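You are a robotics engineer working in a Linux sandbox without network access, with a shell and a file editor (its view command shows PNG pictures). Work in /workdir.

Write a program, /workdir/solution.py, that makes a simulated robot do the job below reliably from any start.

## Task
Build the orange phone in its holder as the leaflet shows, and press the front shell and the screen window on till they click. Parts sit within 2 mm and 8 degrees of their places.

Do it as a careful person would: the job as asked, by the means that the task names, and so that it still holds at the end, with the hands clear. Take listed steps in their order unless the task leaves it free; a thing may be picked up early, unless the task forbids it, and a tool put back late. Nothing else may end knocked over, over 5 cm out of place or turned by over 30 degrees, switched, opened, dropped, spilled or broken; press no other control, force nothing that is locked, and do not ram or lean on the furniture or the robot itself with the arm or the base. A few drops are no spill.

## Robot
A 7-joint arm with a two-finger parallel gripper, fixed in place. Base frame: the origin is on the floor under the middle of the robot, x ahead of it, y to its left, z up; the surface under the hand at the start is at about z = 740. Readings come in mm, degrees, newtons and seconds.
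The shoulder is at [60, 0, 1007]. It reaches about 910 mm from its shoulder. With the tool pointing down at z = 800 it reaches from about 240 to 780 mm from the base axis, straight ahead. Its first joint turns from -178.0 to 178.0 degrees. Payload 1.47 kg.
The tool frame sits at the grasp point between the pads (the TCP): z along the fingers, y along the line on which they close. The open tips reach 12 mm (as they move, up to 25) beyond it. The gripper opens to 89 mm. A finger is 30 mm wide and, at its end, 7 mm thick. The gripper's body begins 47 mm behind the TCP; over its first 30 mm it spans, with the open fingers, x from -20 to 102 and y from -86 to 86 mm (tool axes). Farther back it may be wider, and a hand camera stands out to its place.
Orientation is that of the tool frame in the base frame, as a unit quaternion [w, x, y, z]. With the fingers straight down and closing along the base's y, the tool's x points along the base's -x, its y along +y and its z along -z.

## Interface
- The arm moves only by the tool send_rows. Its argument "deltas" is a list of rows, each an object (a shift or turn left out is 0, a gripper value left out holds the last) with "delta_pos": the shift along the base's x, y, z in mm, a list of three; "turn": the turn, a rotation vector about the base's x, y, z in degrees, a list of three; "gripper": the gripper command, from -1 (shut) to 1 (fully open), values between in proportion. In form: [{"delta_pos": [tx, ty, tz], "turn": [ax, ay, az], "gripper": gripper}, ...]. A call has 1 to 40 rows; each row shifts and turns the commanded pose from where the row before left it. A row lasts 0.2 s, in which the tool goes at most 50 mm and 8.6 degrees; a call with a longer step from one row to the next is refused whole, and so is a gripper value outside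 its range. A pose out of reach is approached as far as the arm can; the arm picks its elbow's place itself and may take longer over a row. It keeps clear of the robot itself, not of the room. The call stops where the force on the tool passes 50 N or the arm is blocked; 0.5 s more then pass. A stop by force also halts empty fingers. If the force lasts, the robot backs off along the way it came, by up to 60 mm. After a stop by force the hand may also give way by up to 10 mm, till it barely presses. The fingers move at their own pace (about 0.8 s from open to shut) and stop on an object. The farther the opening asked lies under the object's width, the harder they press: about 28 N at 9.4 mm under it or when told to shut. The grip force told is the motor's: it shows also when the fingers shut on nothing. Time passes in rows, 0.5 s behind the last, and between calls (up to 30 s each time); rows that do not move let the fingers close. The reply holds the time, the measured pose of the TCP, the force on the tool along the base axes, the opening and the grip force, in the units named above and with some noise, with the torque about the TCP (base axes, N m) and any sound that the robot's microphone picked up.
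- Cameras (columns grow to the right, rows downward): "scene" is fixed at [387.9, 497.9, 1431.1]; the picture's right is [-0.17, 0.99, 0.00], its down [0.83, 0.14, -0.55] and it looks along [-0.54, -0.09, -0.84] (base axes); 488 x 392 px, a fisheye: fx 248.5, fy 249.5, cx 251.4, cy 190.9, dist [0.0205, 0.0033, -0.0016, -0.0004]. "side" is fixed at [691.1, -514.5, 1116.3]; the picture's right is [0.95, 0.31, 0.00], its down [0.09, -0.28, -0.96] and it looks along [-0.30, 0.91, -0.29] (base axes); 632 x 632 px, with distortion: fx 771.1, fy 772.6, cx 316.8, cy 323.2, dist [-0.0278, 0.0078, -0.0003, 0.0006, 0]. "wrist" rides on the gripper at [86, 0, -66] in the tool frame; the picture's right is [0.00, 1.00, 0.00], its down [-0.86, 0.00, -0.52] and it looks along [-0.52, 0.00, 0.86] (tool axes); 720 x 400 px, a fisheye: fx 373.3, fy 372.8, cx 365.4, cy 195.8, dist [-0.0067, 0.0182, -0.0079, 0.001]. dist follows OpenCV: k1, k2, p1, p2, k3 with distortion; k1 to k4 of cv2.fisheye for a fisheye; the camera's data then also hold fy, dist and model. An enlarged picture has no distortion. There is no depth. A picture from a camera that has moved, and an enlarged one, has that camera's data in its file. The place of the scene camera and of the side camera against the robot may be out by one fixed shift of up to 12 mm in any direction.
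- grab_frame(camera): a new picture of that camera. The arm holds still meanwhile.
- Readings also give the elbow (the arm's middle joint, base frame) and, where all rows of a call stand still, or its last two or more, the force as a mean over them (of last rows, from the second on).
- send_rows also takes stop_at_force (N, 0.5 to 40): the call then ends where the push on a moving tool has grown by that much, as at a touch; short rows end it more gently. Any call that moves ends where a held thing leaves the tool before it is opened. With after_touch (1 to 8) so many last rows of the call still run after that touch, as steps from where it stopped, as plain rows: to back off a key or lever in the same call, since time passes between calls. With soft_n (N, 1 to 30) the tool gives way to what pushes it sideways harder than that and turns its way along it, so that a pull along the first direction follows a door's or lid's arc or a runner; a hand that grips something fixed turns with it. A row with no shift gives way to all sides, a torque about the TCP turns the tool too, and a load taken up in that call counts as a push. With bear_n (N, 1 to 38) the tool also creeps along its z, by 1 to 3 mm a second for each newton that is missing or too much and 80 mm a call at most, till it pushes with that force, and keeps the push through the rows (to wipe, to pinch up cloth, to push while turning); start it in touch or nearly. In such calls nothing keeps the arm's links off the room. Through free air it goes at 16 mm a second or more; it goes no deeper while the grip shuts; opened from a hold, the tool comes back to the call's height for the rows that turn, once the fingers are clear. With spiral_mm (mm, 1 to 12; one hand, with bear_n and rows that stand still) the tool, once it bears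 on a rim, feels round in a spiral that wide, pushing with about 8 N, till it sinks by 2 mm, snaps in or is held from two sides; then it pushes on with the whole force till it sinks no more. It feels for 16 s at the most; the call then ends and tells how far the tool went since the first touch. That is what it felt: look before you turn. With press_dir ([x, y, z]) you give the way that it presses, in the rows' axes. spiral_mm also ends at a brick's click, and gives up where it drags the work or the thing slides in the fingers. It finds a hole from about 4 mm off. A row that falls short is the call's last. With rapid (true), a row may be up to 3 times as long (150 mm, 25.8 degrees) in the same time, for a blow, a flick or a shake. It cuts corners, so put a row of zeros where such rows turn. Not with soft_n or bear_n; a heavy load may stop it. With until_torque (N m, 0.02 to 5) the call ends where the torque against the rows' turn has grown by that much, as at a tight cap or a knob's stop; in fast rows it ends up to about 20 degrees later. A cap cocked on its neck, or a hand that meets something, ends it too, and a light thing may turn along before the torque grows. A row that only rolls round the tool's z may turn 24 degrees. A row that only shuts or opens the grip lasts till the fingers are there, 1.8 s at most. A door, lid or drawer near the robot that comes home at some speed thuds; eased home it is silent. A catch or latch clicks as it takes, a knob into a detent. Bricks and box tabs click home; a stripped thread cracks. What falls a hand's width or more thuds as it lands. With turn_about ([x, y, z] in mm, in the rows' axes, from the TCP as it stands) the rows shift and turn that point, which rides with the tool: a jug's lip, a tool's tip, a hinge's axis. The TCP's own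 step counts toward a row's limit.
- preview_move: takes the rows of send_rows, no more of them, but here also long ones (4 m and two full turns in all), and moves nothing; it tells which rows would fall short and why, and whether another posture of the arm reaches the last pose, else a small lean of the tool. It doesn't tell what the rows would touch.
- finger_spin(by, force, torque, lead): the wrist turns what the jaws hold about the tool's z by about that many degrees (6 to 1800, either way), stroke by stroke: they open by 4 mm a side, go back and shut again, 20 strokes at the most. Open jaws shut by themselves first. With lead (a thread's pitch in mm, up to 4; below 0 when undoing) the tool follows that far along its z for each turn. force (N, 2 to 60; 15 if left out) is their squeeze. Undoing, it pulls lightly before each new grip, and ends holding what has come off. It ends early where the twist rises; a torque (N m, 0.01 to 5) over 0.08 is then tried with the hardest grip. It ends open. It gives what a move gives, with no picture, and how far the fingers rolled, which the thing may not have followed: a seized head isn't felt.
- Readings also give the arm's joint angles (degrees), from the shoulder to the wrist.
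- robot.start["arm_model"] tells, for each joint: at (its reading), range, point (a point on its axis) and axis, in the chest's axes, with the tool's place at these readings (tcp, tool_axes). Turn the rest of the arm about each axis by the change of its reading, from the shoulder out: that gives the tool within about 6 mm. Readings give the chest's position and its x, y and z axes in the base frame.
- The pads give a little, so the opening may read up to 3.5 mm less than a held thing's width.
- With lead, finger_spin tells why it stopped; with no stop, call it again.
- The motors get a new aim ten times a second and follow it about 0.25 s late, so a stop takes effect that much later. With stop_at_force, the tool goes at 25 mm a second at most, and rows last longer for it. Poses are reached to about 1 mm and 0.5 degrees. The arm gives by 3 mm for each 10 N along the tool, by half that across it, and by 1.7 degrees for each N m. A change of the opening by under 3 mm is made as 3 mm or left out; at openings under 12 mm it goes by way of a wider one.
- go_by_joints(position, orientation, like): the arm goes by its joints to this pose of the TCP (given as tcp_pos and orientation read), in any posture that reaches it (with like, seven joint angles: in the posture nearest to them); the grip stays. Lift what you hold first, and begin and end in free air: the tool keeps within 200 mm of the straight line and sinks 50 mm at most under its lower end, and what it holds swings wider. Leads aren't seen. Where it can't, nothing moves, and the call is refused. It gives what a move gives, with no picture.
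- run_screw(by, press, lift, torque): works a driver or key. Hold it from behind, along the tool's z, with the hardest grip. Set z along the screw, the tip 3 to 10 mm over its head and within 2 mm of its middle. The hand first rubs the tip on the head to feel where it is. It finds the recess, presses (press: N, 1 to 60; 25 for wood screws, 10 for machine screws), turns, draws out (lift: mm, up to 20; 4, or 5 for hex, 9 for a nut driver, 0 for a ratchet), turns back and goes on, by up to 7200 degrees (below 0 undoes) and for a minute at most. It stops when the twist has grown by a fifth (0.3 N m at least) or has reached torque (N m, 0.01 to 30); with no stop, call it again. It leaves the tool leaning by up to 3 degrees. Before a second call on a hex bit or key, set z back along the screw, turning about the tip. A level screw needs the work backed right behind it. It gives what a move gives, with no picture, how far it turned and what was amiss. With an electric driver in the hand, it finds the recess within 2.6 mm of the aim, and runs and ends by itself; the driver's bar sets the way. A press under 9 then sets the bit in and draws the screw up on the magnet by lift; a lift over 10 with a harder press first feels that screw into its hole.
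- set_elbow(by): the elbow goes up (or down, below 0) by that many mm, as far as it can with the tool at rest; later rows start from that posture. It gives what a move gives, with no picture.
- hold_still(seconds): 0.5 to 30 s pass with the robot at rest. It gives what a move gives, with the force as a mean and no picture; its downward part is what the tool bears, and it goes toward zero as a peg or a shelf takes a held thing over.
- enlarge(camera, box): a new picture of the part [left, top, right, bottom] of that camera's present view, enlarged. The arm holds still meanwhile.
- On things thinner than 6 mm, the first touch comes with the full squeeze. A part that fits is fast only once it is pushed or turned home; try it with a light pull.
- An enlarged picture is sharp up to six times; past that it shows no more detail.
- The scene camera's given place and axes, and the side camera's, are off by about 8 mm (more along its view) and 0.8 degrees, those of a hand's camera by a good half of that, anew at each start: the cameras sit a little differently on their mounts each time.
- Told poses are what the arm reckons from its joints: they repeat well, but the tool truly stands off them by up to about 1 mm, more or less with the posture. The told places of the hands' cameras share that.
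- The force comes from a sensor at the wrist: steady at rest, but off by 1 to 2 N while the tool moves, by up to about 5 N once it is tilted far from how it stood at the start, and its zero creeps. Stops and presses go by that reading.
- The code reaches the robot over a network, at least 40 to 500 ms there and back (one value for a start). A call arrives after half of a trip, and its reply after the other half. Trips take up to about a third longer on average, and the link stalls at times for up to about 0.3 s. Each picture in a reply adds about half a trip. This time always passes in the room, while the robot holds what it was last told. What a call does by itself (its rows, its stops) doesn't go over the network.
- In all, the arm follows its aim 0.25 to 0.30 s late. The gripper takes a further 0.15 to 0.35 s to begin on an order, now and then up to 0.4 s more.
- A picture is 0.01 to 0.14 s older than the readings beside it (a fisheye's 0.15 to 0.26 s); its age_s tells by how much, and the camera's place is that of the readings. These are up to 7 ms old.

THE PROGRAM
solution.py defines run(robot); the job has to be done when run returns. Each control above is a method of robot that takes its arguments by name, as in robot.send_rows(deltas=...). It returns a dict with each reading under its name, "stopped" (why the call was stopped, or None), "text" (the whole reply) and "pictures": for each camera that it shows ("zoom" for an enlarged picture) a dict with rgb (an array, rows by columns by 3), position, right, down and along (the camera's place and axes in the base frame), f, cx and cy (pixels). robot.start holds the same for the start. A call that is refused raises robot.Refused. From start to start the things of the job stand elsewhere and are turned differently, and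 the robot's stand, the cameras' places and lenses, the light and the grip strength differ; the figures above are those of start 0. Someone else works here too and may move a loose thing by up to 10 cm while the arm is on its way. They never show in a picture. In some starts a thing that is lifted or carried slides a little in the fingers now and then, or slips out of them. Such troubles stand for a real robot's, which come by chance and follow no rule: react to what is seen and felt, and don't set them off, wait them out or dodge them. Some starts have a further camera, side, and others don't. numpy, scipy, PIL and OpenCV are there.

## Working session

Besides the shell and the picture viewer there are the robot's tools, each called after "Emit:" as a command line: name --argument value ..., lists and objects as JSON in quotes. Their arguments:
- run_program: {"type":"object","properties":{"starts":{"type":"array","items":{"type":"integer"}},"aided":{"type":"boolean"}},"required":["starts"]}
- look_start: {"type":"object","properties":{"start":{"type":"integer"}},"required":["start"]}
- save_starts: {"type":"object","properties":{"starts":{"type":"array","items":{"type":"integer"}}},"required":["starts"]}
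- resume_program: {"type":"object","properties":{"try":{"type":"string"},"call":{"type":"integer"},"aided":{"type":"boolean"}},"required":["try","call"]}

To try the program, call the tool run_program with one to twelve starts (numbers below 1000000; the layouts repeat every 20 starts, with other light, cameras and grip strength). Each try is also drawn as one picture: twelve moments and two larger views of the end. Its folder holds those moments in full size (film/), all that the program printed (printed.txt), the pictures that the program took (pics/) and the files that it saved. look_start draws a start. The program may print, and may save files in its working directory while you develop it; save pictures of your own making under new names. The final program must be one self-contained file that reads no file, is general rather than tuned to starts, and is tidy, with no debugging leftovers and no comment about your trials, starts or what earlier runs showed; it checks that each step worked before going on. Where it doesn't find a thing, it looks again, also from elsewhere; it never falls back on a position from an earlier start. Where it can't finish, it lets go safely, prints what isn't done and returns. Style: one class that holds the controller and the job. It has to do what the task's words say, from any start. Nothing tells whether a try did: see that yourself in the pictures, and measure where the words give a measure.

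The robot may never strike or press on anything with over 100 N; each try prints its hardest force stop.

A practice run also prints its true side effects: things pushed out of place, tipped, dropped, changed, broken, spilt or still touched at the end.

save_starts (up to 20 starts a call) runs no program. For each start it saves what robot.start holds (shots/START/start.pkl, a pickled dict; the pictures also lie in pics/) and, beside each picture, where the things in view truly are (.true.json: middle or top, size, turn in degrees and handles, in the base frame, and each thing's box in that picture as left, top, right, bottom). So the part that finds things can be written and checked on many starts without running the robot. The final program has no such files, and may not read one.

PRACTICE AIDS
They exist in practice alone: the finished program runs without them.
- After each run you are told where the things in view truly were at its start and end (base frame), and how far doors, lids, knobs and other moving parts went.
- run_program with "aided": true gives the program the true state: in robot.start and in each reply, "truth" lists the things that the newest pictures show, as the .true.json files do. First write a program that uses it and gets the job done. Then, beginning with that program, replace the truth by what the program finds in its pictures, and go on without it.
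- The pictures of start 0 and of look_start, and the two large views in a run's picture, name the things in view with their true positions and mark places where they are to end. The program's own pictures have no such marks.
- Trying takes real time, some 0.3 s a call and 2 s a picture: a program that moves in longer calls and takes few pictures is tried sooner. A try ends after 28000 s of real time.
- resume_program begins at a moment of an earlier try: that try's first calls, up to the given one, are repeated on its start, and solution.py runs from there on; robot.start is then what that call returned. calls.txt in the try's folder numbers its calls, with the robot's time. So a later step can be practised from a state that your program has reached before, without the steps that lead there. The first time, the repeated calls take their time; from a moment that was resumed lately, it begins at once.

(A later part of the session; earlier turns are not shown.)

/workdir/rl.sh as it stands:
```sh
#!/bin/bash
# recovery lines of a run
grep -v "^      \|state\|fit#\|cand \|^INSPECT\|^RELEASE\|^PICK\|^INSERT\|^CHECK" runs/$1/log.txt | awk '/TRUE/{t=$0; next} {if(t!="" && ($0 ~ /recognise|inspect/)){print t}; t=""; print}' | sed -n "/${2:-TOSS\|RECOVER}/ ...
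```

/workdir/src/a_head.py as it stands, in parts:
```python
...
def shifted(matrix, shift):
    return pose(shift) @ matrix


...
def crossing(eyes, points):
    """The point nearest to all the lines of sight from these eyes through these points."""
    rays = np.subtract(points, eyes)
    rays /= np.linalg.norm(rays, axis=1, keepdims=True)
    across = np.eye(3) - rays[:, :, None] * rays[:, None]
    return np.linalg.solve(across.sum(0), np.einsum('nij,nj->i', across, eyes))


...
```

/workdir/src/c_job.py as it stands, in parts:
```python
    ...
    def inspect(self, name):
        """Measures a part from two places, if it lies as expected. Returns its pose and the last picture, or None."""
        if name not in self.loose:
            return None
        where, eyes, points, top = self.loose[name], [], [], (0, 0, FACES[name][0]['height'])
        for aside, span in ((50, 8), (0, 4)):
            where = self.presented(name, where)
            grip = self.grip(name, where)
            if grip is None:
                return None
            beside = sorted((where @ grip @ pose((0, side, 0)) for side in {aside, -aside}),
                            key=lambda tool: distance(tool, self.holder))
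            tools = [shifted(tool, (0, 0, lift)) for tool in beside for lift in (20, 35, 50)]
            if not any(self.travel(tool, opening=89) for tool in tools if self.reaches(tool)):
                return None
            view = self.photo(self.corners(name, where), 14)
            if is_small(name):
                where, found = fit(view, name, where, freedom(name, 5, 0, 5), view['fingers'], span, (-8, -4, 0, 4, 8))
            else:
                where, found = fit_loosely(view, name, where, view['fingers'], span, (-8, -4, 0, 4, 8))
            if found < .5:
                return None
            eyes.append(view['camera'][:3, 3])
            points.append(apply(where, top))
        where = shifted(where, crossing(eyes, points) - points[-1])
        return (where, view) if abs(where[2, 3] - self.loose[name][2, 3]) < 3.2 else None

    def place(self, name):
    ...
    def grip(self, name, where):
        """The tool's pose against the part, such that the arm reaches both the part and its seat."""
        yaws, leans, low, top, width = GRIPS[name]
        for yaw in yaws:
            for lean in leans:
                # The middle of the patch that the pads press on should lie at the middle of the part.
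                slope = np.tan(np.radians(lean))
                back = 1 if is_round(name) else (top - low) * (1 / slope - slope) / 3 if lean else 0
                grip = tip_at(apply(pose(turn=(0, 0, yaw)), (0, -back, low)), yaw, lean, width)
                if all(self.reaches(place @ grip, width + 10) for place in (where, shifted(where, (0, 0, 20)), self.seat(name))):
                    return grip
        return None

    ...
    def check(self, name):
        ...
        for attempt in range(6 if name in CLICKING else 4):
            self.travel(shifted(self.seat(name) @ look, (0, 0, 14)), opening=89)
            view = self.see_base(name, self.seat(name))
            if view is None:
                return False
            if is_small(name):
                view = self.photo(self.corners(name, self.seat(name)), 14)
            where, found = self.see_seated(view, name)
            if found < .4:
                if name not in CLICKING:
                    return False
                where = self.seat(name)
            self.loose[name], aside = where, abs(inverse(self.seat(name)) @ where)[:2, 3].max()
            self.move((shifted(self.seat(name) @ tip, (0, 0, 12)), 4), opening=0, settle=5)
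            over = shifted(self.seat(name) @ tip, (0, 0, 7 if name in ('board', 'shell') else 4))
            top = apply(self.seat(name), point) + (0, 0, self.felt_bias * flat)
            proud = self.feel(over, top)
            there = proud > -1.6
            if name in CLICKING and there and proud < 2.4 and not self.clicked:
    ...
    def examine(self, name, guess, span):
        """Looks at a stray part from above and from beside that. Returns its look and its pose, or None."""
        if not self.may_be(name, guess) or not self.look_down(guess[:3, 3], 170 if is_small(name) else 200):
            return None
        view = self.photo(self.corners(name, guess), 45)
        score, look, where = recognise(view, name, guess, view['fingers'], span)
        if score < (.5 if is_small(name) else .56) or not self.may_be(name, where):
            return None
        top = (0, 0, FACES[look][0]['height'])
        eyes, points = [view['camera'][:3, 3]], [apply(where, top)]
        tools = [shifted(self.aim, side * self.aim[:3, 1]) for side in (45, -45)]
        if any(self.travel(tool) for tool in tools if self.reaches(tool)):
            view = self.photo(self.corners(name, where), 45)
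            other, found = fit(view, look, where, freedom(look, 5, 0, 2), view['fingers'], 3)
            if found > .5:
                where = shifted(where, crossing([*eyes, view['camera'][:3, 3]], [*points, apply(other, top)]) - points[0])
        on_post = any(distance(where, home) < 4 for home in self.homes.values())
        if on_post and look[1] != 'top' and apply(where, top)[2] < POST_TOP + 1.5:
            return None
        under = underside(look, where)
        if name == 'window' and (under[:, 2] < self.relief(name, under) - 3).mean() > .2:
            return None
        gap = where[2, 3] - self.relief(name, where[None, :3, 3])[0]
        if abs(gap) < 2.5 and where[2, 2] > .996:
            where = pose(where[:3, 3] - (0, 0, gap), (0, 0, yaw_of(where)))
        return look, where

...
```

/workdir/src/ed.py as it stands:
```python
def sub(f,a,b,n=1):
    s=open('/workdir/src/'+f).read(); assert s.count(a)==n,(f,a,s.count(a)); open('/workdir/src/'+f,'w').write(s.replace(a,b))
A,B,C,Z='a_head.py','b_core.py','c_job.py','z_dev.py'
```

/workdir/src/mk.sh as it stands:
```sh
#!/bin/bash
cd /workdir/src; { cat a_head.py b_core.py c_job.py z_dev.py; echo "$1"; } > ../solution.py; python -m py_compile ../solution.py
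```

```bash
cd /workdir; ./rl.sh 029_start1064 RECOVER | grep -B3 -A9 "^RECOVER" | grep -v "touch\|EXAM\|recog" | cut -c1-120; grep "cand \(earph\|aerial\|earpiece\)" runs/029_start1064/log.txt | cut -c1-90; ./rl.sh 029_start1061 "RECOVER call" | head -8; grep "cand call" runs/029_start1061/log.txt | cut -c1-90
```

```text
RECOVER earphone connector
   examine ('top', '[247.4 -50.7 0][-0.0 0.0 5]')
RESCUE ('earphone connector', 'top') [247.4 -50.7 0][-0.0 0.0 5] 0
   grips [(0, 20, 0, '0.5'), (0, 32, 0, '0.5'), (0, 45, 0, '0.5'), (0, 10, 0, '0.5'), (-180, 20, 0, '0.5')]
--
ASSEMBLE aerial
   inspect None
RECOVER aerial
   examine ('top', '[145.8 0.9 -0][-0.0 0.0 5]')
RESCUE ('aerial', 'top') [145.8 0.9 -0][-0.0 0.0 5] 0
   grips [(0, 20, 0, '0.5'), (-180, 20, 0, '0.5'), (0, 32, 0, '0.5'), (-180, 32, 0, '0.5'), (0, 45, 0, '0.5')]
--
ASSEMBLE earpiece
   inspect None
RECOVER earpiece
   examine ('top', '[196.7 -150.5 2][-0.0 0.0 5]')
RESCUE ('earpiece', 'top') [196.7 -150.5 2][-0.0 0.0 5] 0
   grips [(0, 20, 0, '0.2'), (-180, 20, 0, '0.2'), (0, 32, 0, '0.2'), (-180, 32, 0, '0.2'), (0, 45, 0, '0.2')]
--
   insert True
   check False
RECOVER number pad
   examine ('top', '[-2.9 -44.5 7][-11.9 -1.8 -0]')
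   check True
   recover True
ASSEMBLE call keys
   inspect [-134.0 -154.5 1][-0.0 0.0 -2]
   cand earphone connector [('1.32', '[248.71 -48.96]', 5), ('0.78', '[187.64 -51.22]', -1
   cand aerial [('1.33', '[145.83 0.89]', 5), ('0.86', '[-219.46 1.98]', -3), ('0.81', '[2
   cand earpiece [('1.44', '[196.48 -151.55]', 5), ('1.02', '[254.18 -101.02]', 5), ('0.74
RECOVER call keys
EXAMINE [-116.4 -153.8 2][0.0 0.0 1] 8
   recognise 0.9 top [-116.0 -155.0 1][-7.2 -2.8 1]
   examine ('top', '[-116.0 -154.7 2][-7.2 -2.8 1]')
RESCUE ('call keys', 'top') [-116.0 -154.7 2][-7.2 -2.8 1] 0
   grips [(0, 20, 0, '0.5'), (-180, 20, 0, '0.5'), (0, 32, 0, '0.5'), (-180, 32, 0, '0.5'), (-180, 45, 0, '0.5')]
   touch False tip 2.2 proud -14.4
   touch True part-seat [-212.3 24.1 -12] [-0.1 -0.1 1]
   cand call keys [('1.18', '[-116.66 -153.71]', 1), ('0.88', '[-209.12 -148.02]', 1), ('0
```

```bash
cd /workdir; for f in runs/02[3-9]_*/log.txt; do awk -v f=${f:5:13} '/^PICK/{n=$2 $3} /pick False/{print f, n, $0}' $f; done; echo; for f in runs/02[89]_*/log.txt; do awk -v f=${f:5:13} 'BEGIN{printf "%s ",f} /^INSPECT/{n=$2} /^   inspect/{ if($2=="None") printf "None "; else {split($4,a,"]"); z=a[1]; if(n=="housing"||n=="shell") z+=7; printf "%.1f ",z-3}} END{print ""}' $f; done; grep "^CAL" runs/029_start1064/log.txt; awk '/^ASSEMBLE aerial/{p++} p==1' runs/029_start1064/log.txt | cut -c1-170 | head -10; awk '/^ASSEMBLE call/{p++} p==1' runs/029_start1061/log.txt | cut -c1-170 | head -10
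```

```text
024_start61/l window    pick False 
024_start61/l window    pick False 
024_start66/l mouthpiece    pick False 
024_start79/l callkeys    pick False 
025_start82/l screen    pick False low 0.82 lean 10 dz -0.39
025_start84/l earpiece    pick False 
025_start84/l earpiece    pick False 
025_start84/l screen    pick False 
025_start85/l cell    pick False low 2.57 lean 15 dz -0.75
025_start86/l leftdiode    pick False 
025_start86/l leftdiode    pick False 
025_start93/l window    pick False 
025_start93/l window    pick False 
025_start96/l cell    pick False 
025_start96/l cell    pick False 
025_start96/l ringer    pick False 
025_start96/l ringer    pick False 
025_start96/l leftdiode    pick False 
025_start98/l motor    pick False 
025_start98/l motor    pick False 
025_start99/l chargingconnector    pick False 
025_start99/l aerial    pick False 
025_start99/l aerial    pick False 
026_start1004 ringer    pick False low 5.82 lean 25 dz 0
028_start1058 cell    pick False 
029_start1071 ringer    pick False low 5.37 lean 30 dz 0

028_start1043 -0.8 -0.6 0.1 -6.9 0.1 0.4 None None None None 0.0 -0.0 
028_start1044 -0.4 -0.8 -0.1 -6.9 -1.2 0.3 -6.8 -0.6 -0.6 -1.0 
028_start1046 0.0 -0.5 -1.4 -7.0 -1.1 -0.3 0.3 -0.1 -0.0 -0.3 
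028_start1049 0.4 -0.6 -0.9 -0.8 -1.4 -0.9 -0.4 -0.0 -0.2 
028_start1050 -1.2 -0.1 -0.1 -1.5 -0.9 -7.1 -7.0 -0.1 -0.5 
028_start1051 0.5 -1.2 -6.5 -1.1 -1.4 -0.5 -0.2 0.1 -0.4 
028_start1056 -0.4 -0.2 0.2 -0.9 0.0 -6.9 -0.8 -0.9 -0.3 
028_start1057 -1.1 -0.9 -7.8 -0.7 -0.8 -0.0 -0.2 0.6 -0.4 
028_start1058 -0.2 -1.4 -1.0 -0.8 -1.1 -6.6 -0.9 -0.6 None -7.1 -0.7 -1.1 
028_start1059 -0.5 0.1 -1.1 -7.1 -1.7 -0.4 -1.1 -0.3 
029_start1060 -0.2 -1.6 -1.6 -1.5 -1.3 -0.4 -0.9 -2.1 -3.7 0.3 -2.0 -0.1 -1.1 -1.3 -1.4 -1.4 -0.6 -0.3 
029_start1061 0.2 0.2 -0.7 -1.1 -7.4 -0.1 -0.2 0.2 0.2 -0.1 -0.7 -0.1 -0.6 0.0 -0.6 -0.1 None -5.7 0.1 0.5 
029_start1062 -0.9 -0.7 -0.2 0.0 -0.1 -0.5 0.7 0.4 0.0 -0.0 0.1 -0.3 -0.4 -0.4 -0.4 0.9 -0.8 -0.3 
029_start1063 -0.8 -1.6 -0.6 -0.4 
029_start1064 -0.9 -0.8 -0.4 -1.2 None -7.3 1.1 -2.7 -0.6 0.5 -0.6 None -10.1 -2.2 None -7.5 0.7 0.1 -1.1 -1.1 -0.6 
029_start1065 
029_start1066 -0.3 -0.8 0.5 0.2 -1.0 -0.6 0.7 -0.1 -0.1 -0.1 0.2 -1.0 -0.9 -0.3 -1.7 -0.4 -0.9 -0.4 
029_start1067 -0.4 -1.5 -0.7 0.2 -0.6 -1.0 -0.9 -0.7 -0.8 -1.3 -0.7 -0.7 -1.2 -1.7 -0.1 -0.9 -0.3 -0.6 
029_start1068 -0.1 -0.7 -0.2 -0.1 -1.6 -0.8 0.1 1.0 -0.9 -0.7 -0.0 -0.8 -0.6 -0.2 0.6 0.7 -0.1 -0.0 
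029_start1069 -0.9 -0.5 -0.5 0.0 -0.4 -1.3 -0.9 -1.3 -0.2 -0.1 -1.1 -0.2 -1.0 -0.4 -0.5 0.1 -0.6 -0.3 
029_start1070 0.1 -0.4 -0.1 -0.6 -0.5 -0.5 0.4 -0.1 0.5 -1.1 0.2 -1.4 0.2 -1.0 -1.2 -0.6 -0.8 -0.5 
029_start1071 -0.6 -0.8 -0.5 -1.1 -5.9 -0.5 -1.1 -0.4 0.2 0.5 -0.4 0.2 -1.6 0.1 -0.8 1.2 0.1 -1.0 -0.1 
CAL True [ 1.05 -3.15  4.4 ] [-0.66 -0.62  0.92] [466.29 -90.77 752.37]
ASSEMBLE aerial
   state 443
      444 send t=960.3 p=[407.4, -82.5, 903.3] F=[-0.1, 1.2, -0.6] o=0.0   
      445 go_b t=961.9 p=[407.6, -82.4, 903.3] F=[0.1, 1.2, 0.2] o=0.0 [112, 54, -125, 163, 78, 50, -70]  
      446 send t=966.0 p=[401.9, -165.4, 947.2] F=[0.0, 1.7, -0.2] o=88.8 [99, 46, -135, 156, 68, 55, -79]  
INSPECT aerial
      448 send t=970.2 p=[465.7, -186.6, 804.3] F=[0.1, 1.3, -0.1] o=88.8 [92, -13, -117, 150, 31, 4, -64]  
   fit#145 aerial f=0.98 d=[1.18 -2.55 0.00] [-0.00 0.00 -0.21] at [146.95 -1.23 -0.12] [-0.01 0.00 4.82]
      450 send t=972.2 p=[465.3, -186.0, 890.7] F=[0.2, 1.7, 0.3] o=88.8   
      451 go_b t=973.5 p=[465.4, -186.4, 891.2] F=[0.2, 1.4, -0.3] o=88.8 [70, 40, -104, 142, 76, 55, -86]  
ASSEMBLE call keys
   state 620
      621 send t=1266.6 p=[334.8, 219.5, 937.3] F=[0.7, 0.3, -0.4] o=88.8 [-98, 59, 130, 165, -64, 42, 35]  
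INSPECT call keys
      623 send t=1270.0 p=[308.6, 205.9, 804.1] F=[0.8, 0.3, 0.3] o=88.8 [-86, 33, 105, 166, -81, 22, 47]  
   fit#227 call keys f=0.47 d=[-0.12 -0.24 -0.00] [-0.00 -0.00 -0.19] at [-116.57 -154.09 2.91] [0.00 0.00 1.18]
   inspect None
RECOVER call keys
   state 624
EXAMINE [-116.46 -153.85 2.91][0.00 0.00 1.36] 8
```

```bash
cd /workdir; for f in runs/029_*/log.txt; do awk '/^INSPECT/{p=1} /inspect/{p=0} p&&/fit#/{match($0,/f=[0-9.]*/); v=substr($0,RSTART+2,4); if(v<0.72) printf "%s:%s %s; ",$1,$2,v} END{print ""}' $f; done; python vf.py 029_start1061 227 228 -c 2 -s 600 -z 10
```

```text
fit#24:cell 0.62; fit#27:cell 0.59; fit#110:charging 0.66; fit#173:screen 0.53; fit#189:number 0.66; fit#190:number 0.67; fit#191:number 0.66; fit#192:number 0.71; fit#193:number 0.66; fit#194:number 0.69; fit#205:call 0.62; fit#206:call 0.68; fit#219:shell 0.66; 
fit#26:cell 0.61; fit#124:charging 0.57; fit#125:charging 0.57; fit#154:board 0.69; fit#157:board 0.67; fit#158:board 0.67; fit#159:board 0.71; fit#195:screen 0.65; fit#211:number 0.59; fit#212:number 0.64; fit#213:number 0.66; fit#214:number 0.62; fit#215:number 0.60; fit#216:number 0.63; fit#227:call 0.47; fit#257:call 0.53; fit#258:call 0.51; 
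fit#9:housing 0.65; fit#112:charging 0.65; fit#113:charging 0.58; fit#142:board 0.60; fit#145:board 0.66; fit#146:board 0.66; fit#147:board 0.70; fit#181:number 0.51; fit#182:number 0.63; fit#183:number 0.63; fit#184:number 0.61; fit#185:number 0.62; fit#186:number 0.62; fit#197:call 0.52; fit#198:call 0.64; 
fit#9:housing 0.69; fit#26:cell 0.58; 
fit#8:housing 0.34; fit#22:cell 0.67; fit#25:cell 0.70; fit#48:ringer 0.60; fit#49:ringer 0.63; fit#135:charging 0.61; fit#136:charging 0.69; fit#175:board 0.62; fit#178:board 0.68; fit#211:screen 0.64; fit#227:number 0.66; fit#228:number 0.67; fit#229:number 0.68; fit#230:number 0.61; fit#231:number 0.68; fit#232:number 0.69; fit#268:call 0.59; fit#269:call 0.51; fit#288:shell 0.53; 

fit#23:cell 0.57; fit#49:ringer 0.70; fit#109:charging 0.67; fit#110:charging 0.66; fit#143:board 0.71; fit#165:screen 0.58; fit#181:number 0.60; fit#182:number 0.71; fit#183:number 0.71; fit#184:number 0.65; fit#185:number 0.67; fit#186:number 0.67; fit#197:call 0.66; 
fit#162:screen 0.55; fit#178:number 0.64; fit#179:number 0.64; fit#180:number 0.64; fit#181:number 0.65; fit#182:number 0.65; fit#183:number 0.68; fit#197:call 0.55; fit#198:call 0.57; 
fit#138:board 0.62; fit#162:screen 0.49; fit#163:screen 0.70; fit#164:screen 0.70; fit#165:screen 0.64; fit#178:number 0.54; fit#181:number 0.64; fit#182:number 0.66; fit#183:number 0.68; fit#194:call 0.58; fit#195:call 0.64; 
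fit#112:charging 0.62; fit#113:charging 0.67; fit#165:screen 0.59; fit#181:number 0.65; fit#182:number 0.69; fit#183:number 0.69; fit#184:number 0.67; fit#185:number 0.66; fit#186:number 0.67; fit#197:call 0.69; 
fit#9:housing 0.70; fit#109:charging 0.60; fit#110:charging 0.67; fit#178:number 0.49; fit#179:number 0.62; fit#180:number 0.64; fit#181:number 0.59; fit#182:number 0.65; fit#183:number 0.68; fit#198:call 0.55; fit#199:call 0.60; 
fit#9:housing 0.51; fit#23:cell 0.63; fit#26:cell 0.69; fit#150:board 0.59; fit#190:number 0.54; fit#191:number 0.67; fit#192:number 0.66; fit#193:number 0.65; fit#194:number 0.68; fit#195:number 0.69; fit#206:call 0.58; fit#207:call 0.68; fit#220:shell 0.66; fit#234:window 0.63; 
```

View /workdir/v/a.png

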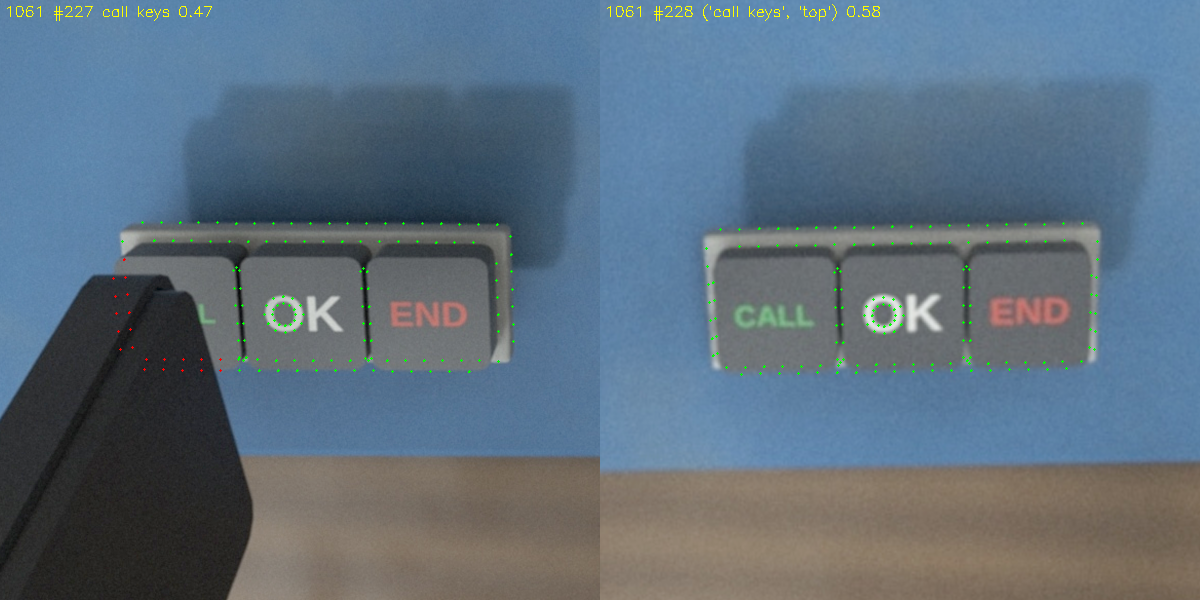

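```bash
cd /workdir/src && cat > /tmp/e.py <<'EOF'
from ed import *
sub(C,"""            if found < .5:
                return None
            eyes.append""","""            if found < .4:
                return None
            eyes.append""")
sub(C,"""        where = shifted(where, crossing(eyes, points) - points[-1])
        return (where, view) if abs(where[2, 3] - self.loose[name][2, 3]) < 3.2 else None
""","""        off = crossing(eyes, points) - points[-1]
        return (shifted(where, off / 2), view) if -5 < where[2, 3] + off[2] - self.loose[name][2, 3] < 4 else None
""")
sub(C,"back = 1 if is_round","back = .7 if is_round")
sub(C,"if abs(gap) < 2.5 and where","if -4.5 < gap < 2.5 and where")
EOF
PYTHONPATH=. python /tmp/e.py; ./mk.sh "short(); TOSS=lambda g:[str(g.choice(SMALL)),'ringer',str(g.choice(BIG[:6])),'window']; EXTRA=['screen']"
```

```text
(no output)
```

Emit:
run_program --starts '[1072,1073,1074,1075,1076,1077,1078,1079,1085,1086]' --aided true

```text
start 1072: the program ran to its end; ended at 1306 s after 560 calls; force stops 0; side effects: none; picture: runs/030_start1072/film.png
truly, at the start (base frame, mm): rear housing middle [426.0, 519.0, 752.0], turned -46.0 degrees; phone cell middle [676.0, 304.0, 756.0], turned -47.0 degrees; ringer middle [720.0, 263.0, 756.0], turned -47.0 degrees; vibrator motor middle [583.0, 211.0, 756.0], turned -47.0 degrees; rear camera middle [624.0, 167.0, 756.0], turned -47.0 degrees; torch diode middle [547.0, 176.0, 756.0], turned -47.0 degrees; torch diode middle [588.0, 133.0, 756.0], turned -47.0 degrees; earphone connector middle [662.0, 121.0, 756.0], turned -47.0 degrees; aerial strip middle [640.0, 232.0, 756.0], turned -47.0 degrees; charging connector middle [628.0, 88.0, 756.0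], turned -47.0 degrees; mouthpiece capsule middle [510.0, 142.0, 756.0], turned -47.0 degrees; main board middle [739.0, 191.0, 754.0], turned -47.0 degrees; phone screen middle [336.0, 431.0, 755.0], turned -46.0 degrees; earpiece middle [551.0, 98.0, 755.0], turned -47.0 degrees; call key strip middle [347.0, 314.0, 757.0], turned -46.0 degrees; number pad middle [281.0, 377.0, 757.0], turned -46.0 degrees
truly, at the end (base frame, mm): rear housing middle [533.0, 335.0, 756.0], turned -45.0 degrees; phone cell middle [677.0, 305.0, 756.0], turned -47.0 degrees; ringer middle [544.0, 364.0, 755.0], turned -30.0 degrees; vibrator motor middle [583.0, 211.0, 756.0], turned -47.0 degrees; rear camera middle [624.0, 167.0, 756.0], turned -47.0 degrees; torch diode middle [547.0, 176.0, 756.0], turned -47.0 degrees; torch diode middle [582.0, 370.0, 755.0], turned -45.0 degrees; earphone connector middle [662.0, 121.0, 756.0], turned -47.0 degrees; aerial strip middle [640.0, 232.0, 756.0], turned -47.0 degrees; charging connector middle [628.0, 88.0, 756.0], turned -47.0 degrees; mouthpiece capsule middle [510.0, 142.0, 756.0], turned -47.0 degrees; main board middle [532.0, 335.0, 760.0], turned -45.0 degrees; phone screen middle [549.0, 352.0, 762.0], turned -45.0 degrees; earpiece middle [551.0, 98.0, 755.0], turned -47.0 degrees; call key strip middle [347.0, 314.0, 757.0], turned -46.0 degrees; number pad middle [501.0, 305.0, 763.0], turned -45.0 degrees
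toss LOST ringer:3/3R2 toss right d:2/2R1 toss number :2/2R1 toss window:2/5R1 | fitted 8

start 1073: the program ran to its end; ended at 1247 s after 364 calls; force stops 0; side effects: none; picture: runs/030_start1073/film.png
truly, at the start (base frame, mm): rear housing middle [444.0, 416.0, 752.0], turned -43.0 degrees; phone cell middle [700.0, 212.0, 756.0], turned -45.0 degrees; ringer middle [745.0, 172.0, 756.0], turned -45.0 degrees; vibrator motor middle [609.0, 116.0, 756.0], turned -45.0 degrees; rear camera middle [652.0, 73.0, 756.0], turned -45.0 degrees; torch diode middle [574.0, 80.0, 756.0], turned -45.0 degrees; torch diode middle [616.0, 38.0, 756.0], turned -45.0 degrees; earphone connector middle [691.0, 28.0, 756.0], turned -45.0 degrees; aerial strip middle [666.0, 138.0, 756.0], turned -45.0 degrees; charging connector middle [657.0, -6.0, 756.0], turned -45.0 degrees; mouthpiece capsule middle [539.0, 45.0, 756.0], turned -45.0 degrees; main board middle [766.0, 100.0, 754.0], turned -45.0 degrees; phone screen middle [359.0, 324.0, 755.0], turned -43.0 degrees; earpiece middle [581.0, 3.0, 755.0], turned -45.0 degrees; call key strip middle [376.0, 207.0, 757.0], turned -43.0 degrees; number pad middle [306.0, 267.0, 757.0], turned -43.0 degrees
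truly, at the end (base frame, mm): rear housing middle [569.0, 230.0, 756.0], turned -45.0 degrees; phone cell middle [700.0, 212.0, 756.0], turned -45.0 degrees; ringer middle [580.0, 258.0, 755.0], turned -135.0 degrees; vibrator motor middle [609.0, 116.0, 756.0], turned -45.0 degrees; rear camera middle [652.0, 73.0, 756.0], turned -45.0 degrees; torch diode middle [574.0, 80.0, 756.0], turned -45.0 degrees; torch diode middle [616.0, 38.0, 756.0], turned -45.0 degrees; earphone connector middle [589.0, 277.0, 755.0], turned -45.0 degrees; aerial strip middle [666.0, 139.0, 756.0], turned -45.0 degrees; charging connector middle [657.0, -6.0, 756.0], turned -45.0 degrees; mouthpiece capsule middle [539.0, 45.0, 756.0], turned -45.0 degrees; main board middle [618.0, 208.0, 750.0], turned -45.0 degrees; phone screen middle [359.0, 324.0, 755.0], turned -43.0 degrees; earpiece middle [581.0, 3.0, 755.0], turned -45.0 degrees; call key strip middle [376.0, 207.0, 757.0], turned -43.0 degrees; number pad middle [306.0, 267.0, 757.0], turned -43.0 degrees
toss ringer:2/2R1 toss earphon:2/2R1 toss FAIL board:1/0R12 | fitted 3

start 1074: the program ran to its end; ended at 1021 s after 364 calls; force stops 0; side effects: none; picture: runs/030_start1074/film.png
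truly, at the start (base frame, mm): rear housing middle [435.0, 418.0, 752.0], turned -44.0 degrees; phone cell middle [700.0, 215.0, 756.0], turned -50.0 degrees; ringer middle [742.0, 172.0, 756.0], turned -50.0 degrees; vibrator motor middle [601.0, 128.0, 756.0], turned -50.0 degrees; rear camera middle [640.0, 82.0, 756.0], turned -50.0 degrees; torch diode middle [563.0, 96.0, 756.0], turned -50.0 degrees; torch diode middle [601.0, 50.0, 756.0], turned -50.0 degrees; earphone connector middle [675.0, 33.0, 756.0], turned -50.0 degrees; aerial strip middle [660.0, 145.0, 756.0], turned -50.0 degrees; charging connector middle [638.0, 2.0, 756.0], turned -50.0 degrees; mouthpiece capsule middle [524.0, 64.0, 756.0], turned -50.0 degrees; main board middle [756.0, 98.0, 754.0], turned -50.0 degrees; phone screen middle [347.0, 328.0, 755.0], turned -44.0 degrees; earpiece middle [563.0, 18.0, 755.0], turned -50.0 degrees; call key strip middle [362.0, 210.0, 757.0], turned -44.0 degrees; number pad middle [294.0, 272.0, 757.0], turned -44.0 degrees
truly, at the end (base frame, mm): rear housing middle [569.0, 230.0, 756.0], turned -45.0 degrees; phone cell middle [700.0, 215.0, 756.0], turned -50.0 degrees; ringer middle [423.0, 365.0, 749.0], turned 7.0 degrees; vibrator motor middle [601.0, 128.0, 756.0], turned -50.0 degrees; rear camera middle [640.0, 82.0, 756.0], turned -50.0 degrees; torch diode middle [563.0, 96.0, 756.0], turned -50.0 degrees; torch diode middle [601.0, 50.0, 756.0], turned -50.0 degrees; earphone connector middle [589.0, 277.0, 755.0], turned 135.0 degrees; aerial strip middle [659.0, 143.0, 756.0], turned -42.0 degrees; charging connector middle [638.0, 2.0, 756.0], turned -50.0 degrees; mouthpiece capsule middle [524.0, 64.0, 756.0],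 turned -50.0 degrees; main board middle [626.0, 194.0, 752.0], turned -44.0 degrees; phone screen middle [347.0, 328.0, 755.0], turned -44.0 degrees; earpiece middle [563.0, 18.0, 755.0], turned -50.0 degrees; call key strip middle [362.0, 210.0, 757.0], turned -44.0 degrees; number pad middle [294.0, 272.0, 757.0], turned -44.0 degrees
toss FAIL ringer:1/2R2 toss earphon:2/2R1 toss FAIL board:1/0R9 | fitted 3

start 1075: the program ran to its end; ended at 1118 s after 510 calls; force stops 0; side effects: none; picture: runs/030_start1075/film.png
truly, at the start (base frame, mm): rear housing middle [453.0, 339.0, 752.0], turned -51.0 degrees; phone cell middle [705.0, 136.0, 756.0], turned -46.0 degrees; ringer middle [750.0, 96.0, 756.0], turned -46.0 degrees; vibrator motor middle [614.0, 41.0, 756.0], turned -46.0 degrees; rear camera middle [656.0, -2.0, 756.0], turned -46.0 degrees; torch diode middle [578.0, 6.0, 756.0], turned -46.0 degrees; torch diode middle [620.0, -37.0, 756.0], turned -46.0 degrees; earphone connector middle [695.0, -48.0, 756.0], turned -46.0 degrees; aerial strip middle [671.0, 63.0, 756.0], turned -46.0 degrees; charging connector middle [661.0, -81.0, 756.0], turned -46.0 degrees; mouthpiece capsule middle [542.0, -29.0, 756.0], turned -46.0 degrees; main board middle [771.0, 24.0, 754.0], turned -46.0 degrees; phone screen middle [355.0, 260.0, 755.0], turned -51.0 degrees; earpiece middle [584.0, -72.0, 755.0], turned -46.0 degrees; call key strip middle [355.0, 142.0, 757.0], turned -51.0 degrees; number pad middle [295.0, 212.0, 757.0], turned -51.0 degrees
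truly, at the end (base frame, mm): rear housing middle [568.0, 158.0, 756.0], turned -45.0 degrees; phone cell middle [705.0, 136.0, 756.0], turned -46.0 degrees; ringer middle [579.0, 186.0, 755.0], turned -8.0 degrees; vibrator motor middle [614.0, 41.0, 756.0], turned -46.0 degrees; rear camera middle [656.0, -2.0, 756.0], turned -46.0 degrees; torch diode middle [578.0, 6.0, 756.0], turned -46.0 degrees; torch diode middle [620.0, -37.0, 756.0], turned -46.0 degrees; earphone connector middle [695.0, -48.0, 756.0], turned -46.0 degrees; aerial strip middle [533.0, 123.0, 755.0], turned 135.0 degrees; charging connector middle [661.0, -81.0, 756.0], turned -46.0 degrees; mouthpiece capsule middle [542.0, -29.0, 756.0], turned -46.0 degrees; main board middle [568.0, 158.0, 760.0], turned -45.0 degrees; phone screen middle [584.0, 176.0, 762.0], turned -45.0 degrees; earpiece middle [609.0, 200.0, 762.0], turned -45.0 degrees; call key strip middle [355.0, 142.0, 757.0], turned -51.0 degrees; number pad middle [295.0, 212.0, 757.0], turned -51.0 degrees
toss ringer:2/2R1 toss aerial:2/2R1 toss earpiec:2/2R1 toss window:2/2R1 | fitted 8

start 1076: the program ran to its end; ended at 1290 s after 539 calls; force stops 0; side effects: none; picture: runs/030_start1076/film.png
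truly, at the start (base frame, mm): rear housing middle [399.0, 525.0, 752.0], turned -44.0 degrees; phone cell middle [676.0, 307.0, 756.0], turned -43.0 degrees; ringer middle [722.0, 269.0, 756.0], turned -43.0 degrees; vibrator motor middle [588.0, 209.0, 756.0], turned -43.0 degrees; rear camera middle [631.0, 167.0, 756.0], turned -43.0 degrees; torch diode middle [553.0, 172.0, 756.0], turned -43.0 degrees; torch diode middle [597.0, 131.0, 756.0], turned -43.0 degrees; earphone connector middle [672.0, 123.0, 756.0], turned -43.0 degrees; aerial strip middle [644.0, 233.0, 756.0], turned -43.0 degrees; charging connector middle [639.0, 88.0, 756.0], turned -43.0 degrees; mouthpiece capsule middle [519.0, 136.0, 756.0], turned -43.0 degrees; main board middle [745.0, 197.0, 754.0], turned -43.0 degrees; phone screen middle [311.0, 434.0, 755.0], turned -44.0 degrees; earpiece middle [563.0, 95.0, 755.0], turned -43.0 degrees; call key strip middle [326.0, 317.0, 757.0], turned -44.0 degrees; number pad middle [258.0, 379.0, 757.0], turned -44.0 degrees
truly, at the end (base frame, mm): rear housing middle [533.0, 335.0, 756.0], turned -45.0 degrees; phone cell middle [675.0, 308.0, 756.0], turned -43.0 degrees; ringer middle [377.0, 497.0, 756.0], turned -103.0 degrees; vibrator motor middle [564.0, 343.0, 755.0], turned 134.0 degrees; rear camera middle [631.0, 167.0, 756.0], turned -43.0 degrees; torch diode middle [553.0, 172.0, 756.0], turned -43.0 degrees; torch diode middle [597.0, 131.0, 756.0], turned -43.0 degrees; earphone connector middle [672.0, 123.0, 756.0], turned -43.0 degrees; aerial strip middle [644.0, 233.0, 756.0], turned -43.0 degrees; charging connector middle [639.0, 88.0, 756.0], turned -43.0 degrees; mouthpiece capsule middle [519.0,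 136.0, 756.0], turned -43.0 degrees; main board middle [533.0, 335.0, 760.0], turned -45.0 degrees; phone screen middle [550.0, 351.0, 762.0], turned -45.0 degrees; earpiece middle [563.0, 95.0, 755.0], turned -43.0 degrees; call key strip middle [326.0, 317.0, 757.0], turned -44.0 degrees; number pad middle [258.0, 379.0, 757.0], turned -44.0 degrees
toss motor:2/2R1 toss drag FAIL ringer:1/4R5 toss board:2/2R1 toss window:2/2R1 | fitted 7

start 1077: the program ran to its end; ended at 2970 s after 1164 calls; force stops 0; side effects: none; picture: runs/030_start1077/film.png
truly, at the start (base frame, mm): rear housing middle [424.0, 383.0, 752.0], turned -45.0 degrees; phone cell middle [681.0, 169.0, 756.0], turned -47.0 degrees; ringer middle [724.0, 128.0, 756.0], turned -47.0 degrees; vibrator motor middle [587.0, 77.0, 756.0], turned -47.0 degrees; rear camera middle [628.0, 33.0, 756.0], turned -47.0 degrees; torch diode middle [550.0, 43.0, 756.0], turned -47.0 degrees; torch diode middle [591.0, -1.0, 756.0], turned -47.0 degrees; earphone connector middle [666.0, -14.0, 756.0], turned -47.0 degrees; aerial strip middle [644.0, 97.0, 756.0], turned -47.0 degrees; charging connector middle [630.0, -47.0, 756.0], turned -47.0 degrees; mouthpiece capsule middle [514.0, 8.0, 756.0], turned -47.0 degrees; main board middle [743.0, 55.0, 754.0], turned -47.0 degrees; phone screen middle [334.0, 293.0, 755.0], turned -45.0 degrees; earpiece middle [554.0, -35.0, 755.0], turned -47.0 degrees; call key strip middle [347.0, 176.0, 757.0], turned -45.0 degrees; number pad middle [280.0, 239.0, 757.0], turned -45.0 degrees
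truly, at the end (base frame, mm): rear housing middle [533.0, 194.0, 756.0], turned -45.0 degrees; phone cell middle [676.0, 167.0, 756.0], turned -46.0 degrees; ringer middle [544.0, 222.0, 755.0], turned -89.0 degrees; vibrator motor middle [578.0, 217.0, 757.0], turned -59.0 degrees; rear camera middle [625.0, 30.0, 756.0], turned -46.0 degrees; torch diode middle [547.0, 39.0, 756.0], turned -46.0 degrees; torch diode middle [588.0, -5.0, 756.0], turned -46.0 degrees; earphone connector middle [663.0, -16.0, 756.0], turned -46.0 degrees; aerial strip middle [640.0, 94.0, 756.0], turned -46.0 degrees; charging connector middle [628.0, -49.0, 756.0], turned -46.0 degrees; mouthpiece capsule middle [511.0, 4.0, 756.0], turned -46.0 degrees; main board middle [532.0, 194.0, 761.0], turned -45.0 degrees; phone screen middle [549.0, 211.0, 763.0], turned -45.0 degrees; earpiece middle [552.0, -39.0, 755.0], turned -46.0 degrees; call key strip middle [347.0, 176.0, 757.0], turned -45.0 degrees; number pad middle [280.0, 239.0, 757.0], turned -45.0 degrees
toss drag FAIL motor:1/0R15 toss ringer:2/2R1 board:4/9R3 toss screen:2/2R1 toss window:2/3R1 | fitted 7

start 1078: the program ran to its end; ended at 1161 s after 519 calls; force stops 0; side effects: none; picture: runs/030_start1078/film.png
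truly, at the start (base frame, mm): rear housing middle [338.0, 509.0, 752.0], turned -44.0 degrees; phone cell middle [594.0, 325.0, 756.0], turned -44.0 degrees; ringer middle [640.0, 287.0, 756.0], turned -44.0 degrees; vibrator motor middle [505.0, 227.0, 756.0], turned -44.0 degrees; rear camera middle [549.0, 186.0, 756.0], turned -44.0 degrees; torch diode middle [471.0, 191.0, 756.0], turned -44.0 degrees; torch diode middle [514.0, 150.0, 756.0], turned -44.0 degrees; earphone connector middle [589.0, 141.0, 756.0], turned -44.0 degrees; aerial strip middle [561.0, 251.0, 756.0], turned -44.0 degrees; charging connector middle [556.0, 107.0, 756.0], turned -44.0 degrees; mouthpiece capsule middle [436.0, 155.0, 756.0], turned -44.0 degrees; main board middle [663.0, 215.0, 754.0], turned -44.0 degrees; phone screen middle [251.0, 418.0, 755.0], turned -44.0 degrees; earpiece middle [479.0, 114.0, 755.0], turned -44.0 degrees; call key strip middle [266.0, 301.0, 757.0], turned -44.0 degrees; number pad middle [198.0, 363.0, 757.0], turned -44.0 degrees
truly, at the end (base frame, mm): rear housing middle [462.0, 335.0, 756.0], turned -45.0 degrees; phone cell middle [594.0, 325.0, 756.0], turned -44.0 degrees; ringer middle [473.0, 364.0, 755.0], turned -7.0 degrees; vibrator motor middle [505.0, 227.0, 756.0], turned -44.0 degrees; rear camera middle [549.0, 186.0, 756.0], turned -44.0 degrees; torch diode middle [471.0, 191.0, 756.0], turned -44.0 degrees; torch diode middle [514.0, 150.0, 756.0], turned -44.0 degrees; earphone connector middle [589.0, 141.0, 756.0], turned -44.0 degrees; aerial strip middle [561.0, 251.0, 756.0], turned -44.0 degrees; charging connector middle [414.0, 298.0, 755.0], turned 135.0 degrees; mouthpiece capsule middle [436.0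, 155.0, 756.0], turned -44.0 degrees; main board middle [462.0, 336.0, 760.0], turned -45.0 degrees; phone screen middle [478.0, 352.0, 762.0], turned -45.0 degrees; earpiece middle [479.0, 114.0, 755.0], turned -44.0 degrees; call key strip middle [267.0, 302.0, 757.0], turned -44.0 degrees; number pad middle [199.0, 363.0, 757.0], turned -44.0 degrees
toss ringer:2/3R1 toss chargin:2/3R2 toss screen:2/2R1 toss drag window:2/2R2 | fitted 7

start 1079: the program ran to its end; ended at 2522 s after 1002 calls; force stops 0; side effects: none; picture: runs/030_start1079/film.png
truly, at the start (base frame, mm): rear housing middle [303.0, 496.0, 752.0], turned -44.0 degrees; phone cell middle [563.0, 270.0, 756.0], turned -45.0 degrees; ringer middle [608.0, 230.0, 756.0], turned -45.0 degrees; vibrator motor middle [472.0, 174.0, 756.0], turned -45.0 degrees; rear camera middle [515.0, 131.0, 756.0], turned -45.0 degrees; torch diode middle [437.0, 138.0, 756.0], turned -45.0 degrees; torch diode middle [479.0, 96.0, 756.0], turned -45.0 degrees; earphone connector middle [554.0, 86.0, 756.0], turned -45.0 degrees; aerial strip middle [529.0, 196.0, 756.0], turned -45.0 degrees; charging connector middle [520.0, 52.0, 756.0], turned -45.0 degrees; mouthpiece capsule middle [402.0, 103.0, 756.0], turned -45.0 degrees; main board middle [629.0, 158.0, 754.0], turned -45.0 degrees; phone screen middle [216.0, 404.0, 755.0], turned -44.0 degrees; earpiece middle [444.0, 61.0, 755.0], turned -45.0 degrees; call key strip middle [232.0, 287.0, 757.0], turned -44.0 degrees; number pad middle [163.0, 349.0, 757.0], turned -44.0 degrees
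truly, at the end (base frame, mm): rear housing middle [427.0, 300.0, 756.0], turned -45.0 degrees; phone cell middle [564.0, 271.0, 756.0], turned -45.0 degrees; ringer middle [282.0, 469.0, 756.0], turned -104.0 degrees; vibrator motor middle [473.0, 174.0, 756.0], turned -45.0 degrees; rear camera middle [515.0, 131.0, 756.0], turned -45.0 degrees; torch diode middle [437.0, 138.0, 756.0], turned -45.0 degrees; torch diode middle [479.0, 96.0, 756.0], turned -45.0 degrees; earphone connector middle [260.0, 510.0, 749.0], turned 147.0 degrees; aerial strip middle [529.0, 196.0, 756.0], turned -45.0 degrees; charging connector middle [520.0, 52.0, 756.0], turned -45.0 degrees; mouthpiece capsule middle [402.0, 103.0, 756.0], turned -45.0 degrees; main board middle [427.0, 300.0, 760.0], turned -45.0 degrees; phone screen middle [444.0, 317.0, 762.0], turned -45.0 degrees; earpiece middle [422.0, 280.0, 762.0], turned -43.0 degrees; call key strip middle [232.0, 288.0, 757.0], turned -44.0 degrees; number pad middle [163.0, 349.0, 757.0], turned -44.0 degrees
toss FAIL ringer:1/4R4 toss drag FAIL earphon:1/1R14 toss drag FAIL earpiec:1/0R18 toss window:2/4R1 | fitted 8

start 1085: the program ran to its end; ended at 1264 s after 552 calls; force stops 0; side effects: none; picture: runs/030_start1085/film.png
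truly, at the start (base frame, mm): rear housing middle [516.0, 71.0, 752.0], turned -92.0 degrees; phone cell middle [535.0, -254.0, 756.0], turned -91.0 degrees; ringer middle [538.0, -314.0, 756.0], turned -91.0 degrees; vibrator motor middle [403.0, -257.0, 756.0], turned -91.0 degrees; rear camera middle [402.0, -317.0, 756.0], turned -91.0 degrees; torch diode middle [353.0, -256.0, 756.0], turned -91.0 degrees; torch diode middle [352.0, -316.0, 756.0], turned -91.0 degrees; earphone connector middle [398.0, -377.0, 756.0], turned -91.0 degrees; aerial strip middle [459.0, -281.0, 756.0], turned -91.0 degrees; charging connector middle [350.0, -376.0, 756.0], turned -91.0 degrees; mouthpiece capsule middle [303.0, -256.0, 756.0], turned -91.0 degrees; main board middle [502.0, -380.0, 754.0], turned -91.0 degrees; phone screen middle [390.0, 76.0, 755.0], turned -92.0 degrees; earpiece middle [302.0, -316.0, 755.0], turned -91.0 degrees; call key strip middle [312.0, -13.0, 757.0], turned -92.0 degrees; number pad middle [313.0, 80.0, 757.0], turned -92.0 degrees
truly, at the end (base frame, mm): rear housing middle [464.0, -140.0, 756.0], turned -90.0 degrees; phone cell middle [449.0, -140.0, 755.0], turned -90.0 degrees; ringer middle [492.0, -128.0, 755.0], turned -60.0 degrees; vibrator motor middle [403.0, -257.0, 756.0], turned -91.0 degrees; rear camera middle [402.0, -317.0, 756.0], turned -91.0 degrees; torch diode middle [353.0, -256.0, 756.0], turned -91.0 degrees; torch diode middle [352.0, -316.0, 756.0], turned -91.0 degrees; earphone connector middle [398.0, -377.0, 756.0], turned -91.0 degrees; aerial strip middle [459.0, -281.0, 756.0], turned -91.0 degrees; charging connector middle [350.0, -376.0, 756.0], turned -91.0 degrees; mouthpiece capsule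 middle [404.0, -151.0, 755.0], turned -55.0 degrees; main board middle [463.0, -140.0, 760.0], turned -90.0 degrees; phone screen middle [487.0, -140.0, 762.0], turned -90.0 degrees; earpiece middle [302.0, -316.0, 755.0], turned -91.0 degrees; call key strip middle [313.0, -13.0, 757.0], turned -92.0 degrees; number pad middle [313.0, 79.0, 757.0], turned -92.0 degrees
toss cell:2/2R1 toss ringer:2/2R1 toss mouthpi:2/3R2 toss window:2/3R1 | fitted 8

start 1086: the program ran to its end; ended at 1420 s after 588 calls; force stops 0; side effects: none; picture: runs/030_start1086/film.png
truly, at the start (base frame, mm): rear housing middle [513.0, 36.0, 752.0], turned -88.0 degrees; phone cell middle [547.0, -281.0, 756.0], turned -91.0 degrees; ringer middle [551.0, -341.0, 756.0], turned -91.0 degrees; vibrator motor middle [415.0, -283.0, 756.0], turned -91.0 degrees; rear camera middle [415.0, -343.0, 756.0], turned -91.0 degrees; torch diode middle [365.0, -283.0, 756.0], turned -91.0 degrees; torch diode middle [365.0, -343.0, 756.0], turned -91.0 degrees; earphone connector middle [410.0, -403.0, 756.0], turned -91.0 degrees; aerial strip middle [471.0, -308.0, 756.0], turned -91.0 degrees; charging connector middle [362.0, -403.0, 756.0], turned -91.0 degrees; mouthpiece capsule middle [315.0, -282.0, 756.0], turned -91.0 degrees; main board middle [514.0, -406.0, 754.0], turned -91.0 degrees; phone screen middle [387.0, 31.0, 755.0], turned -88.0 degrees; earpiece middle [315.0, -342.0, 755.0], turned -91.0 degrees; call key strip middle [317.0, -64.0, 757.0], turned -88.0 degrees; number pad middle [310.0, 28.0, 757.0], turned -88.0 degrees
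truly, at the end (base frame, mm): rear housing middle [464.0, -189.0, 756.0], turned -90.0 degrees; phone cell middle [548.0, -281.0, 756.0], turned -91.0 degrees; ringer middle [492.0, -177.0, 755.0], turned -79.0 degrees; vibrator motor middle [416.0, -283.0, 756.0], turned -91.0 degrees; rear camera middle [415.0, -343.0, 756.0], turned -91.0 degrees; torch diode middle [366.0, -283.0, 756.0], turned -91.0 degrees; torch diode middle [365.0, -343.0, 756.0], turned -91.0 degrees; earphone connector middle [410.0, -403.0, 756.0], turned -91.0 degrees; aerial strip middle [414.0, -189.0, 755.0], turned -90.0 degrees; charging connector middle [362.0, -403.0, 756.0], turned -91.0 degrees; mouthpiece capsule middle [316.0, -282.0, 756.0], turned -91.0 degrees; main board middle [463.0, -190.0, 760.0], turned -90.0 degrees; phone screen middle [487.0, -189.0, 762.0], turned -90.0 degrees; earpiece middle [315.0, -342.0, 755.0], turned -91.0 degrees; call key strip middle [449.0, -190.0, 763.0], turned -90.0 degrees; number pad middle [311.0, 28.0, 757.0], turned -88.0 degrees
toss ringer:2/2R1 toss aerial:2/4R5 toss call ke:2/2R1 toss window:2/5R1 | fitted 8
```

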